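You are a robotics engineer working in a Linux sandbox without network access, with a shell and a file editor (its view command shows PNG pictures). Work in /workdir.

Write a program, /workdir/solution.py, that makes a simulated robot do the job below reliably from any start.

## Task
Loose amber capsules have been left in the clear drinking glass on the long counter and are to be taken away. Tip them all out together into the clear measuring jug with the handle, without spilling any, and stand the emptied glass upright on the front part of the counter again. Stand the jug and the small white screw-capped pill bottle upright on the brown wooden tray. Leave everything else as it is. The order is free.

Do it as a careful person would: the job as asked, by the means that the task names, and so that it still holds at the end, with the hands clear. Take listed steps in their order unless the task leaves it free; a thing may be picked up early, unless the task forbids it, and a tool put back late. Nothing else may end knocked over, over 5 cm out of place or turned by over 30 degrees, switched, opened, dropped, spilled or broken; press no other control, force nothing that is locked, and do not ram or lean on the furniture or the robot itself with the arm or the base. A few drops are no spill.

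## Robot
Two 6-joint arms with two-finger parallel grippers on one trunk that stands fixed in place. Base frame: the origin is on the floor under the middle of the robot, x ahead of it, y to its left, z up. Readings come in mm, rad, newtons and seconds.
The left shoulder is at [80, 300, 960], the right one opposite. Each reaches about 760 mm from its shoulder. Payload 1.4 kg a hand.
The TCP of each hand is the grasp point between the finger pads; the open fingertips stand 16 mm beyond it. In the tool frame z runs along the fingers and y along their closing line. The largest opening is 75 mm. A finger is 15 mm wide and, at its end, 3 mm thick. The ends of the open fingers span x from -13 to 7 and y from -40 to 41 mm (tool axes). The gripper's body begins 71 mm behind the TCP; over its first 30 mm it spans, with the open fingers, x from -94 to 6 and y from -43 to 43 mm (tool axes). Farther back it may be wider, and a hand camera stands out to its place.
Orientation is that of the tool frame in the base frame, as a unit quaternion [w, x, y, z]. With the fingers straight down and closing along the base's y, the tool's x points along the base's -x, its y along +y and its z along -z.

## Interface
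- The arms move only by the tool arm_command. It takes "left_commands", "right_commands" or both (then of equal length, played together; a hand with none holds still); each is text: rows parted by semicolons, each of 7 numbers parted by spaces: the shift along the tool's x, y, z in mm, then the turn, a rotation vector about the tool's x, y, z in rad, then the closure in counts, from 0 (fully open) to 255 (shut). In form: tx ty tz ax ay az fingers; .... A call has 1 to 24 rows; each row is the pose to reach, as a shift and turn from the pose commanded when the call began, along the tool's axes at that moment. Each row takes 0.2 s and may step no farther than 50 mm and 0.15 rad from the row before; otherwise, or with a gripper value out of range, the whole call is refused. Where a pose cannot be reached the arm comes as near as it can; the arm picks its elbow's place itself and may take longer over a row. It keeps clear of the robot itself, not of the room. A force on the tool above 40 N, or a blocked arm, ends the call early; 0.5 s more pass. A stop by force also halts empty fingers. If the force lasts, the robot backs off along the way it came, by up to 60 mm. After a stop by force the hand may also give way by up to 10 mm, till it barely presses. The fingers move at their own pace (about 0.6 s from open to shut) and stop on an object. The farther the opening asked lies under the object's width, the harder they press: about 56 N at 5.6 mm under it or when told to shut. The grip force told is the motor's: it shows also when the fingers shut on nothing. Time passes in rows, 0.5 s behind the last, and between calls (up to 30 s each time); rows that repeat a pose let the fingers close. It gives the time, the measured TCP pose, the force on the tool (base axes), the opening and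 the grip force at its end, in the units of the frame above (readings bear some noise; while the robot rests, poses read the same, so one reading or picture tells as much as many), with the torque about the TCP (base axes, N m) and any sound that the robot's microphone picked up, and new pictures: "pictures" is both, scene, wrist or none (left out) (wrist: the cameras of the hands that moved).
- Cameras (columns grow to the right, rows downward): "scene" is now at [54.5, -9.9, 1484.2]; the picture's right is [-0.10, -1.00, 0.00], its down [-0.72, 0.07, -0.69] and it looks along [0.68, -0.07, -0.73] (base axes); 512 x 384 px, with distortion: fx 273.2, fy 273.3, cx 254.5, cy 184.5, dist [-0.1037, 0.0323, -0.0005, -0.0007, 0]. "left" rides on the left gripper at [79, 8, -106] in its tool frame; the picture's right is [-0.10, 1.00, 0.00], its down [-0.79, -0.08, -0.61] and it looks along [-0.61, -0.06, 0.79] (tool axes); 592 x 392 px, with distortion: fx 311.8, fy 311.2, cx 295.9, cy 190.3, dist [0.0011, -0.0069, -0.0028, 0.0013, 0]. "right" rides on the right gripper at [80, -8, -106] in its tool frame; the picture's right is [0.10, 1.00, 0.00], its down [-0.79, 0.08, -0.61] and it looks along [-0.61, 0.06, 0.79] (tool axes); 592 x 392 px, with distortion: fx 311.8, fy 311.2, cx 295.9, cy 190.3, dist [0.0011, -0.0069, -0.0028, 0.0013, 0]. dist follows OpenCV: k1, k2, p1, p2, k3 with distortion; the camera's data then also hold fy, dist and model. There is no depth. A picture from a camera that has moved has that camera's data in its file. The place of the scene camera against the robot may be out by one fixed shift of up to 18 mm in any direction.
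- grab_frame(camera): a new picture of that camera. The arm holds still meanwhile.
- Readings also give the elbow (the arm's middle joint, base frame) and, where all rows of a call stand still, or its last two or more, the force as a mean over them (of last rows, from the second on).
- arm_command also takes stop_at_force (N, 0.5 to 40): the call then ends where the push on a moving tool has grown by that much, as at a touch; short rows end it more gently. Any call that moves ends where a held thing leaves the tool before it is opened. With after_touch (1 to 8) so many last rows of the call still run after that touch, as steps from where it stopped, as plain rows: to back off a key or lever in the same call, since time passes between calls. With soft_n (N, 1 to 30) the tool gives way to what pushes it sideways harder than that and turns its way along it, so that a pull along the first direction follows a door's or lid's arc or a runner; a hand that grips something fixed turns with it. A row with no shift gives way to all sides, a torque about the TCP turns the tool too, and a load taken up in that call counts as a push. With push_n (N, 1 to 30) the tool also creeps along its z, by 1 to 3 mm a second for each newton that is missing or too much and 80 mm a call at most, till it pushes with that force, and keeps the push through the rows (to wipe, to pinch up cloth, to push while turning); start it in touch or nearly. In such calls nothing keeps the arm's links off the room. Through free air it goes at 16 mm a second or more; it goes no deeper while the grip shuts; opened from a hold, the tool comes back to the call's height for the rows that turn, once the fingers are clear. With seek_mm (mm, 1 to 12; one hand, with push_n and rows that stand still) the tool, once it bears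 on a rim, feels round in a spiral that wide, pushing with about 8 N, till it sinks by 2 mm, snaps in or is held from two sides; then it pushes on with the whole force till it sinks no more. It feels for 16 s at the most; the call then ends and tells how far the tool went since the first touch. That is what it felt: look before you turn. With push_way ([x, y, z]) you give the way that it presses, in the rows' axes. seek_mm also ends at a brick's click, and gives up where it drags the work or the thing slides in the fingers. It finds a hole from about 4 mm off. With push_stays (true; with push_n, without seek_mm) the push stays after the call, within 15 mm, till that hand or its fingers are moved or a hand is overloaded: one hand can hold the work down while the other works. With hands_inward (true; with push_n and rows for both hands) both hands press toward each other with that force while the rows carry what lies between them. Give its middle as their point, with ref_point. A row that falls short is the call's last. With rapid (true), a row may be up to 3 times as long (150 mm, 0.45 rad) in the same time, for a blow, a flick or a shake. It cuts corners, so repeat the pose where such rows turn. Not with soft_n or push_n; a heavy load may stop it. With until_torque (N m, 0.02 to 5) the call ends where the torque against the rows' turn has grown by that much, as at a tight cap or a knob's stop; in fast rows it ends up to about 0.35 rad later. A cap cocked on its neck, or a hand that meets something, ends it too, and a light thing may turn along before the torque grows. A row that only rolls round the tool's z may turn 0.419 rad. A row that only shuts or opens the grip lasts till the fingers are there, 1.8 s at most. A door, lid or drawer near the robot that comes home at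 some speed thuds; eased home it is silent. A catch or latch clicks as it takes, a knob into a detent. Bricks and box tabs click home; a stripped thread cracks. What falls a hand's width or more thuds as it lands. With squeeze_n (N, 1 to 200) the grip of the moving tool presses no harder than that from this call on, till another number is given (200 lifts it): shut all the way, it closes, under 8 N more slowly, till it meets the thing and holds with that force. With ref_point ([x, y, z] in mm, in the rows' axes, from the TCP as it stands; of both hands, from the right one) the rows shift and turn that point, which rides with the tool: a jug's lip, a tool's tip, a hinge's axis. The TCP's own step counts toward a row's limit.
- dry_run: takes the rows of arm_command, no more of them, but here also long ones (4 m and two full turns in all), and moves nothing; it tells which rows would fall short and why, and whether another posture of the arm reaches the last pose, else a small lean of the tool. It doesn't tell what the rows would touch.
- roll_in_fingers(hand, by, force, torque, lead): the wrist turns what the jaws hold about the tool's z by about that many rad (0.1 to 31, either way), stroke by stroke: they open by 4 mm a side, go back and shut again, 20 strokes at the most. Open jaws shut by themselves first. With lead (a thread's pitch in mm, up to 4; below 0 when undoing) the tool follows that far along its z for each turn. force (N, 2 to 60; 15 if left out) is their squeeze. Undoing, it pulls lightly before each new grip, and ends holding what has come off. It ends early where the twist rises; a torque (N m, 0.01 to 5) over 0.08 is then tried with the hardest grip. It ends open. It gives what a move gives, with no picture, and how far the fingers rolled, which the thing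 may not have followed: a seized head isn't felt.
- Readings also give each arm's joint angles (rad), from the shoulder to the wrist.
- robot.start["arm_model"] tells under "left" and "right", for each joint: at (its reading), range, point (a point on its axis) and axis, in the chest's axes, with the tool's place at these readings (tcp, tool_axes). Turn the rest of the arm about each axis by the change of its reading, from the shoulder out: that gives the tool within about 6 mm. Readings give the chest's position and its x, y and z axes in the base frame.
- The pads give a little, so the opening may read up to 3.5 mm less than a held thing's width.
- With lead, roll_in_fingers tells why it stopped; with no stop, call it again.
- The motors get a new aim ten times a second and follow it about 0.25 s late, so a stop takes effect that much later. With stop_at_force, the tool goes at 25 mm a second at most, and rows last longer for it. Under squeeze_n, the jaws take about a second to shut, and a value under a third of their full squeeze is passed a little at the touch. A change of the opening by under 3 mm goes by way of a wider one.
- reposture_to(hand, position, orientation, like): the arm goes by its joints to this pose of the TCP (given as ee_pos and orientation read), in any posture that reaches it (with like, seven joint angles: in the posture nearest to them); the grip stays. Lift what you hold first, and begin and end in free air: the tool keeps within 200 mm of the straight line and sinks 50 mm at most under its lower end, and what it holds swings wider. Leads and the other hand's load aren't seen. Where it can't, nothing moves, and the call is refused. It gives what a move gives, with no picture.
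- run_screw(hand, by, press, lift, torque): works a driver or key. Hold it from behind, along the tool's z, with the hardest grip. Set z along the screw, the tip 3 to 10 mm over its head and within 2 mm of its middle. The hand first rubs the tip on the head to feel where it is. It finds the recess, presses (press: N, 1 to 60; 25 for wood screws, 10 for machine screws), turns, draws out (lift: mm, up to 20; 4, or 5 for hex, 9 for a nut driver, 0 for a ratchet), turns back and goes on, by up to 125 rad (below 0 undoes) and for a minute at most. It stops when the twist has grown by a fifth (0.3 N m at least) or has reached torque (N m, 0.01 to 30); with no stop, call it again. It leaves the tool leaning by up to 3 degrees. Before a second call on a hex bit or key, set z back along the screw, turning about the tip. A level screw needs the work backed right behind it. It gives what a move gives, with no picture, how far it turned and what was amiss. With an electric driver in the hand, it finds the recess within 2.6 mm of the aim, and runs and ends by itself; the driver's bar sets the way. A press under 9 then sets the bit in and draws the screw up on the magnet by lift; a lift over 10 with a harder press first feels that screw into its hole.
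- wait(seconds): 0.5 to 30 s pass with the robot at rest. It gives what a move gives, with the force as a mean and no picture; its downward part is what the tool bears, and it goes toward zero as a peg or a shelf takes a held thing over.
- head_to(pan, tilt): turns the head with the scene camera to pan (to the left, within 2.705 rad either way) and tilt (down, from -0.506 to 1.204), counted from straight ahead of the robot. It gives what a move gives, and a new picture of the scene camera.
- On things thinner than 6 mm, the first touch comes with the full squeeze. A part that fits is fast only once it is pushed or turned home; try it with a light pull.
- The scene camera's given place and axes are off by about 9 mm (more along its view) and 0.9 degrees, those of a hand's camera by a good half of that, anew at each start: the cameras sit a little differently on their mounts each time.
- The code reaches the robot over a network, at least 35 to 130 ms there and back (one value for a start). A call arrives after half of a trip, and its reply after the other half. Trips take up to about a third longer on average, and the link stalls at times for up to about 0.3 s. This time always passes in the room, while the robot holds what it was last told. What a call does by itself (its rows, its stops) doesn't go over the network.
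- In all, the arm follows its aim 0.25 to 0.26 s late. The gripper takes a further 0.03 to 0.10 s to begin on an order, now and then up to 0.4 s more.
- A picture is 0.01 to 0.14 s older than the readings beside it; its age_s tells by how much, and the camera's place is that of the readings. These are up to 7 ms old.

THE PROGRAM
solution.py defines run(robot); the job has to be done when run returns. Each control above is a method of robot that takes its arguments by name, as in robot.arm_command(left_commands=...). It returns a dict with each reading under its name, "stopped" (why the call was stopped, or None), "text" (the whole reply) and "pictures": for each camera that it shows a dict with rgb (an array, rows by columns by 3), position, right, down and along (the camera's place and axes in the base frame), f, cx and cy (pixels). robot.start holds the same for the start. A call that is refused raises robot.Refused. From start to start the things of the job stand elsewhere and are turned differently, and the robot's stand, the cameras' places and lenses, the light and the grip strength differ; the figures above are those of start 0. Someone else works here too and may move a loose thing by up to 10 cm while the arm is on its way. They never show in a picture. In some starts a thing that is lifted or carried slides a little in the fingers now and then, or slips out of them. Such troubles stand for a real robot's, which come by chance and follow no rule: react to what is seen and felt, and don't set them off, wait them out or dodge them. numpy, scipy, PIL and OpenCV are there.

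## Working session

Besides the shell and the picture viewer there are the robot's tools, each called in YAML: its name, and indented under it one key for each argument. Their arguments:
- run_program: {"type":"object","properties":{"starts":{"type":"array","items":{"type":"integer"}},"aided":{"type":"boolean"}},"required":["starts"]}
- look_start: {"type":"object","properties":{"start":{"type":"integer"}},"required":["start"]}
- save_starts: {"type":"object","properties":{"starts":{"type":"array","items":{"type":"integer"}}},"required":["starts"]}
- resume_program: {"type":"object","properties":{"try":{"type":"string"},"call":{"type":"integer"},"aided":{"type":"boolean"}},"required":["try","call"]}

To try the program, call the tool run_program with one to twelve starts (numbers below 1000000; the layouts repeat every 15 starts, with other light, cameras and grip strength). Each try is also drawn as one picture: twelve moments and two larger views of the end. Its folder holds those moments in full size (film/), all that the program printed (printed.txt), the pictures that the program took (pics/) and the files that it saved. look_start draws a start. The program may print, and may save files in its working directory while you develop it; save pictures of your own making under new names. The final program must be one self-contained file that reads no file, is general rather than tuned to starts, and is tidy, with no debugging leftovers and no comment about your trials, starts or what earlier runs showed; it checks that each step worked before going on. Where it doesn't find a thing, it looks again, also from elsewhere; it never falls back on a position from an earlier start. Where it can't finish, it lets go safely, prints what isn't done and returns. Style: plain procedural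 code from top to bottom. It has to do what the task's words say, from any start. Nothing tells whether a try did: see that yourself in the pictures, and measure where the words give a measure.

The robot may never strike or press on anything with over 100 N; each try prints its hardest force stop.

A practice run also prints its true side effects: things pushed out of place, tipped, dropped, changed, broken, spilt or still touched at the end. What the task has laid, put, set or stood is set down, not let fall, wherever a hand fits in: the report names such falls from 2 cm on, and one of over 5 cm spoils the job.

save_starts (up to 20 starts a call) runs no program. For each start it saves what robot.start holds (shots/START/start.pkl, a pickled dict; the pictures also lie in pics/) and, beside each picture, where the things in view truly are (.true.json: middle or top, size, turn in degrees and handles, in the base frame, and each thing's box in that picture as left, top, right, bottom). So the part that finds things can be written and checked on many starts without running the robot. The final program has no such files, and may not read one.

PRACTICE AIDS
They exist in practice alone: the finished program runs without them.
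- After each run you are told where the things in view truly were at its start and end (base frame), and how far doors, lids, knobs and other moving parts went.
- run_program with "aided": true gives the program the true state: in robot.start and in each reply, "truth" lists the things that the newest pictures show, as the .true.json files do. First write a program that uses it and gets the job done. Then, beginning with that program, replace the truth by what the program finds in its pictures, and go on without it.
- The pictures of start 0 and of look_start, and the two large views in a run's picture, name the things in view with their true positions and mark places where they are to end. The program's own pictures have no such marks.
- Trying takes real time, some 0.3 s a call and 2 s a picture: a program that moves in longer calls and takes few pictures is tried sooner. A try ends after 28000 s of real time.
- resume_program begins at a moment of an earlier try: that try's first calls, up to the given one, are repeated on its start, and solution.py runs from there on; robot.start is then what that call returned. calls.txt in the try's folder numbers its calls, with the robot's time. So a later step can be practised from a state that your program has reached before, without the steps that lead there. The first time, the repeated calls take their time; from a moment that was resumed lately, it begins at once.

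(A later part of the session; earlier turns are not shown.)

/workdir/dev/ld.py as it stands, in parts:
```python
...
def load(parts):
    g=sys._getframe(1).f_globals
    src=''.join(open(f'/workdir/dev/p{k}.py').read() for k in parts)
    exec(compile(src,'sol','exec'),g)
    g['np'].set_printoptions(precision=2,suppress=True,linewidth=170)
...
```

```bash
cd /workdir; python3 - <<'E'
import json
ends={512:(544,220),513:(570,219),514:(522,212),515:(521,257),516:(552,170),517:(443,178),518:(518,293),519:(439,283),520:(570,241),521:(440,198),522:(518,170),524:(522,247)}
d=json.load(open('shots/9/pics/000_scene.true.json'))
print(type(d), list(d.keys()) if isinstance(d,dict) else [t['name'] for t in d])
for s,p in ends.items():
    d=json.load(open(f'shots/{s%15}/pics/000_scene.true.json'))
    rest={k:v for k,v in d.items() if k!='things'} if isinstance(d,dict) else None
    L=d if isinstance(d,list) else d['things']
    print(s,p,[{k:v for k,v in t.items() if k!='box'} for t in L if 'counter' in json.dumps(t) or 'front' in json.dumps(t)], str(rest)[:400])
E
sed -n 1212,1235p solution.py
```

```text
<class 'dict'> ['time_s', 'things']
512 (544, 220) [{'name': 'counter front', 'top': [590.0, 90.0, 860.0], 'size': [1200.0, 240.0], 'yaw': -90.0}, {'name': 'counter top drawer', 'centre': [700.0, 90.0, 698.0], 'handles': [[465.0, 94.0, 728.0]], 'moves': 'slides', 'axis': [-1.0, 0.0, 0.0], 'now': 0.0, 'shut_open': [0.0, 430.0]}, {'name': 'right counter door', 'centre': [490.0, -315.0, 477.0], 'handles': [[458.0, -143.0, 720.0]], 'moves': 'turns', 'axis': [0.0, 0.0, 1.0], 'pivot': [481.0, -515.0, 500.0], 'now': 0.0, 'shut_open': [0.0, 100.0]}] {'time_s': 0.0}
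513 (570, 219) [{'name': 'counter front', 'top': [590.0, 140.0, 860.0], 'size': [1200.0, 240.0], 'yaw': -90.0}, {'name': 'counter top drawer', 'centre': [700.0, 140.0, 698.0], 'handles': [[465.0, 144.0, 728.0]], 'moves': 'slides', 'axis': [-1.0, 0.0, 0.0], 'now': 0.0, 'shut_open': [0.0, 430.0]}, {'name': 'right counter door', 'centre': [490.0, -265.0, 477.0], 'handles': [[458.0, -93.0, 720.0]], 'moves': 'turns', 'axis': [0.0, 0.0, 1.0], 'pivot': [481.0, -465.0, 500.0], 'now': 0.0, 'shut_open': [0.0, 100.0]}] {'time_s': 0.0}
514 (522, 212) [{'name': 'right counter door', 'centre': [440.0, -315.0, 477.0], 'handles': [[408.0, -143.0, 720.0]], 'moves': 'turns', 'axis': [0.0, 0.0, 1.0], 'pivot': [431.0, -515.0, 500.0], 'now': 0.0, 'shut_open': [0.0, 100.0]}, {'name': 'counter top drawer', 'centre': [650.0, 90.0, 698.0], 'handles': [[415.0, 94.0, 728.0]], 'moves': 'slides', 'axis': [-1.0, 0.0, 0.0], 'now': 0.0, 'shut_open': [0.0, 430.0]}] {'time_s': 0.0}
515 (521, 257) [{'name': 'counter top drawer', 'centre': [650.0, 90.0, 698.0], 'handles': [[415.0, 94.0, 728.0]], 'moves': 'slides', 'axis': [-1.0, 0.0, 0.0], 'now': 0.0, 'shut_open': [0.0, 430.0]}, {'name': 'right counter door', 'centre': [440.0, -315.0, 477.0], 'handles': [[408.0, -143.0, 720.0]], 'moves': 'turns', 'axis': [0.0, 0.0, 1.0], 'pivot': [431.0, -515.0, 500.0], 'now': 0.0, 'shut_open': [0.0, 100.0]}] {'time_s': 0.0}
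516 (552, 170) [{'name': 'counter front', 'top': [540.0, 90.0, 860.0], 'size': [1200.0, 240.0], 'yaw': -90.0}, {'name': 'counter top drawer', 'centre': [650.0, 90.0, 698.0], 'handles': [[415.0, 94.0, 728.0]], 'moves': 'slides', 'axis': [-1.0, 0.0, 0.0], 'now': 0.0, 'shut_open': [0.0, 430.0]}, {'name': 'right counter door', 'centre': [440.0, -315.0, 477.0], 'handles': [[408.0, -143.0, 720.0]], 'moves': 'turns', 'axis': [0.0, 0.0, 1.0], 'pivot': [431.0, -515.0, 500.0], 'now': 0.0, 'shut_open': [0.0, 100.0]}] {'time_s': 0.0}
517 (443, 178) [{'name': 'counter top drawer', 'centre': [600.0, 90.0, 698.0], 'handles': [[365.0, 94.0, 728.0]], 'moves': 'slides', 'axis': [-1.0, 0.0, 0.0], 'now': 0.0, 'shut_open': [0.0, 430.0]}, {'name': 'right counter door', 'centre': [390.0, -315.0, 477.0], 'handles': [[358.0, -143.0, 720.0]], 'moves': 'turns', 'axis': [0.0, 0.0, 1.0], 'pivot': [381.0, -515.0, 500.0], 'now': 0.0, 'shut_open': [0.0, 100.0]}] {'time_s': 0.0}
518 (518, 293) [{'name': 'counter top drawer', 'centre': [650.0, 140.0, 698.0], 'handles': [[415.0, 144.0, 728.0]], 'moves': 'slides', 'axis': [-1.0, 0.0, 0.0], 'now': 0.0, 'shut_open': [0.0, 430.0]}, {'name': 'right counter door', 'centre': [440.0, -265.0, 477.0], 'handles': [[408.0, -93.0, 720.0]], 'moves': 'turns', 'axis': [0.0, 0.0, 1.0], 'pivot': [431.0, -465.0, 500.0], 'now': 0.0, 'shut_open': [0.0, 100.0]}] {'time_s': 0.0}
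519 (439, 283) [{'name': 'counter front', 'top': [490.0, 140.0, 860.0], 'size': [1200.0, 240.0], 'yaw': -90.0}, {'name': 'counter top drawer', 'centre': [600.0, 140.0, 698.0], 'handles': [[365.0, 144.0, 728.0]], 'moves': 'slides', 'axis': [-1.0, 0.0, 0.0], 'now': 0.0, 'shut_open': [0.0, 430.0]}, {'name': 'right counter door', 'centre': [390.0, -265.0, 477.0], 'handles': [[358.0, -93.0, 720.0]], 'moves': 'turns', 'axis': [0.0, 0.0, 1.0], 'pivot': [381.0, -465.0, 500.0], 'now': 0.0, 'shut_open': [0.0, 100.0]}] {'time_s': 0.0}
520 (570, 241) [{'name': 'counter front', 'top': [590.0, 90.0, 860.0], 'size': [1200.0, 240.0], 'yaw': -90.0}, {'name': 'counter top drawer', 'centre': [700.0, 90.0, 698.0], 'handles': [[465.0, 94.0, 728.0]], 'moves': 'slides', 'axis': [-1.0, 0.0, 0.0], 'now': 0.0, 'shut_open': [0.0, 430.0]}, {'name': 'right counter door', 'centre': [490.0, -315.0, 477.0], 'handles': [[458.0, -143.0, 720.0]], 'moves': 'turns', 'axis': [0.0, 0.0, 1.0], 'pivot': [481.0, -515.0, 500.0], 'now': 0.0, 'shut_open': [0.0, 100.0]}] {'time_s': 0.0}
521 (440, 198) [{'name': 'counter front', 'top': [490.0, 90.0, 860.0], 'size': [1200.0, 240.0], 'yaw': -90.0}, {'name': 'counter top drawer', 'centre': [600.0, 90.0, 698.0], 'handles': [[365.0, 94.0, 728.0]], 'moves': 'slides', 'axis': [-1.0, 0.0, 0.0], 'now': 0.0, 'shut_open': [0.0, 430.0]}, {'name': 'right counter door', 'centre': [390.0, -315.0, 477.0], 'handles': [[358.0, -143.0, 720.0]], 'moves': 'turns', 'axis': [0.0, 0.0, 1.0], 'pivot': [381.0, -515.0, 500.0], 'now': 0.0, 'shut_open': [0.0, 100.0]}] {'time_s': 0.0}
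522 (518, 170) [{'name': 'counter front', 'top': [540.0, 40.0, 860.0], 'size': [1200.0, 240.0], 'yaw': -90.0}, {'name': 'counter top drawer', 'centre': [650.0, 40.0, 698.0], 'handles': [[415.0, 44.0, 728.0]], 'moves': 'slides', 'axis': [-1.0, 0.0, 0.0], 'now': 0.0, 'shut_open': [0.0, 430.0]}, {'name': 'right counter door', 'centre': [440.0, -365.0, 477.0], 'handles': [[408.0, -193.0, 720.0]], 'moves': 'turns', 'axis': [0.0, 0.0, 1.0], 'pivot': [431.0, -565.0, 500.0], 'now': 0.0, 'shut_open': [0.0, 100.0]}, {'name': 'left counter door', 'centre': [440.0, 445.0, 477.0], 'handles': [[408.0, 272.0, 720.0]], 'moves': 'turns', 'axis': [0.0, 0.0, -1.0], 'pivot': [431.0, 644.0, 500.0], 'now': 0.0, 'shut_open': [0.0, 100.0]}] {'time_s': 0.0}
524 (522, 247) [{'name': 'counter front', 'top': [540.0, 140.0, 860.0], 'size': [1200.0, 240.0], 'yaw': -90.0}, {'name': 'counter top drawer', 'centre': [650.0, 140.0, 698.0], 'handles': [[415.0, 144.0, 728.0]], 'moves': 'slides', 'axis': [-1.0, 0.0, 0.0], 'now': 0.0, 'shut_open': [0.0, 430.0]}, {'name': 'right counter door', 'centre': [440.0, -265.0, 477.0], 'handles': [[408.0, -93.0, 720.0]], 'moves': 'turns', 'axis': [0.0, 0.0, 1.0], 'pivot': [431.0, -465.0, 500.0], 'now': 0.0, 'shut_open': [0.0, 100.0]}] {'time_s': 0.0}


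def counter_spots(state, thing, liked, free=25):
    """Spots on the front part of the counter, best near the liked one and away from the other things."""
    x, y = np.meshgrid(np.arange(75, 196, 30), np.arange(-150, 451, 40))
    spots = pose_points(state.counter, np.c_[x.ravel(), y.ravel(), 0 * x.ravel()])
    gap = room_gap(imagined(state, thing, hand="left"), spots[:, None] + 32 * UP, 0.0, floor=False)
    off_tray = (np.abs(in_frame(state.tray.pose, spots)[:, :2]) - TRAY_HALF).max(1)
    merit = -length(spots[:, :2] - liked[:2]) / 120 - np.maximum(0, 130 - gap) / 40
    spots = np.c_[spots, merit][np.minimum(gap, off_tray) > thing.posts[0][1] + free]
    return spots[np.argsort(-spots[:, 3])[:24]]


def pose_in_hand(state, thing, q=None):
    p, R = tool_pose(state, thing.hand) if q is None else forward(thing.hand, q)[:2]
    return np.r_[p + R @ thing.hold.foot, Rotation.from_matrix(R @ thing.hold.axes).as_euler("XYZ")]


def watch_with_both(robot, state, hand, points, postures, across=np.zeros(3)):
    """Take the working hand to the first of its postures, and the other one to where it sees the points.

    Returns the hands whose pictures are of use."""
    travel(robot, state, hand, postures[0])
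    if go_and_watch(robot, state, OTHER[hand], points, postures, across=across):
```

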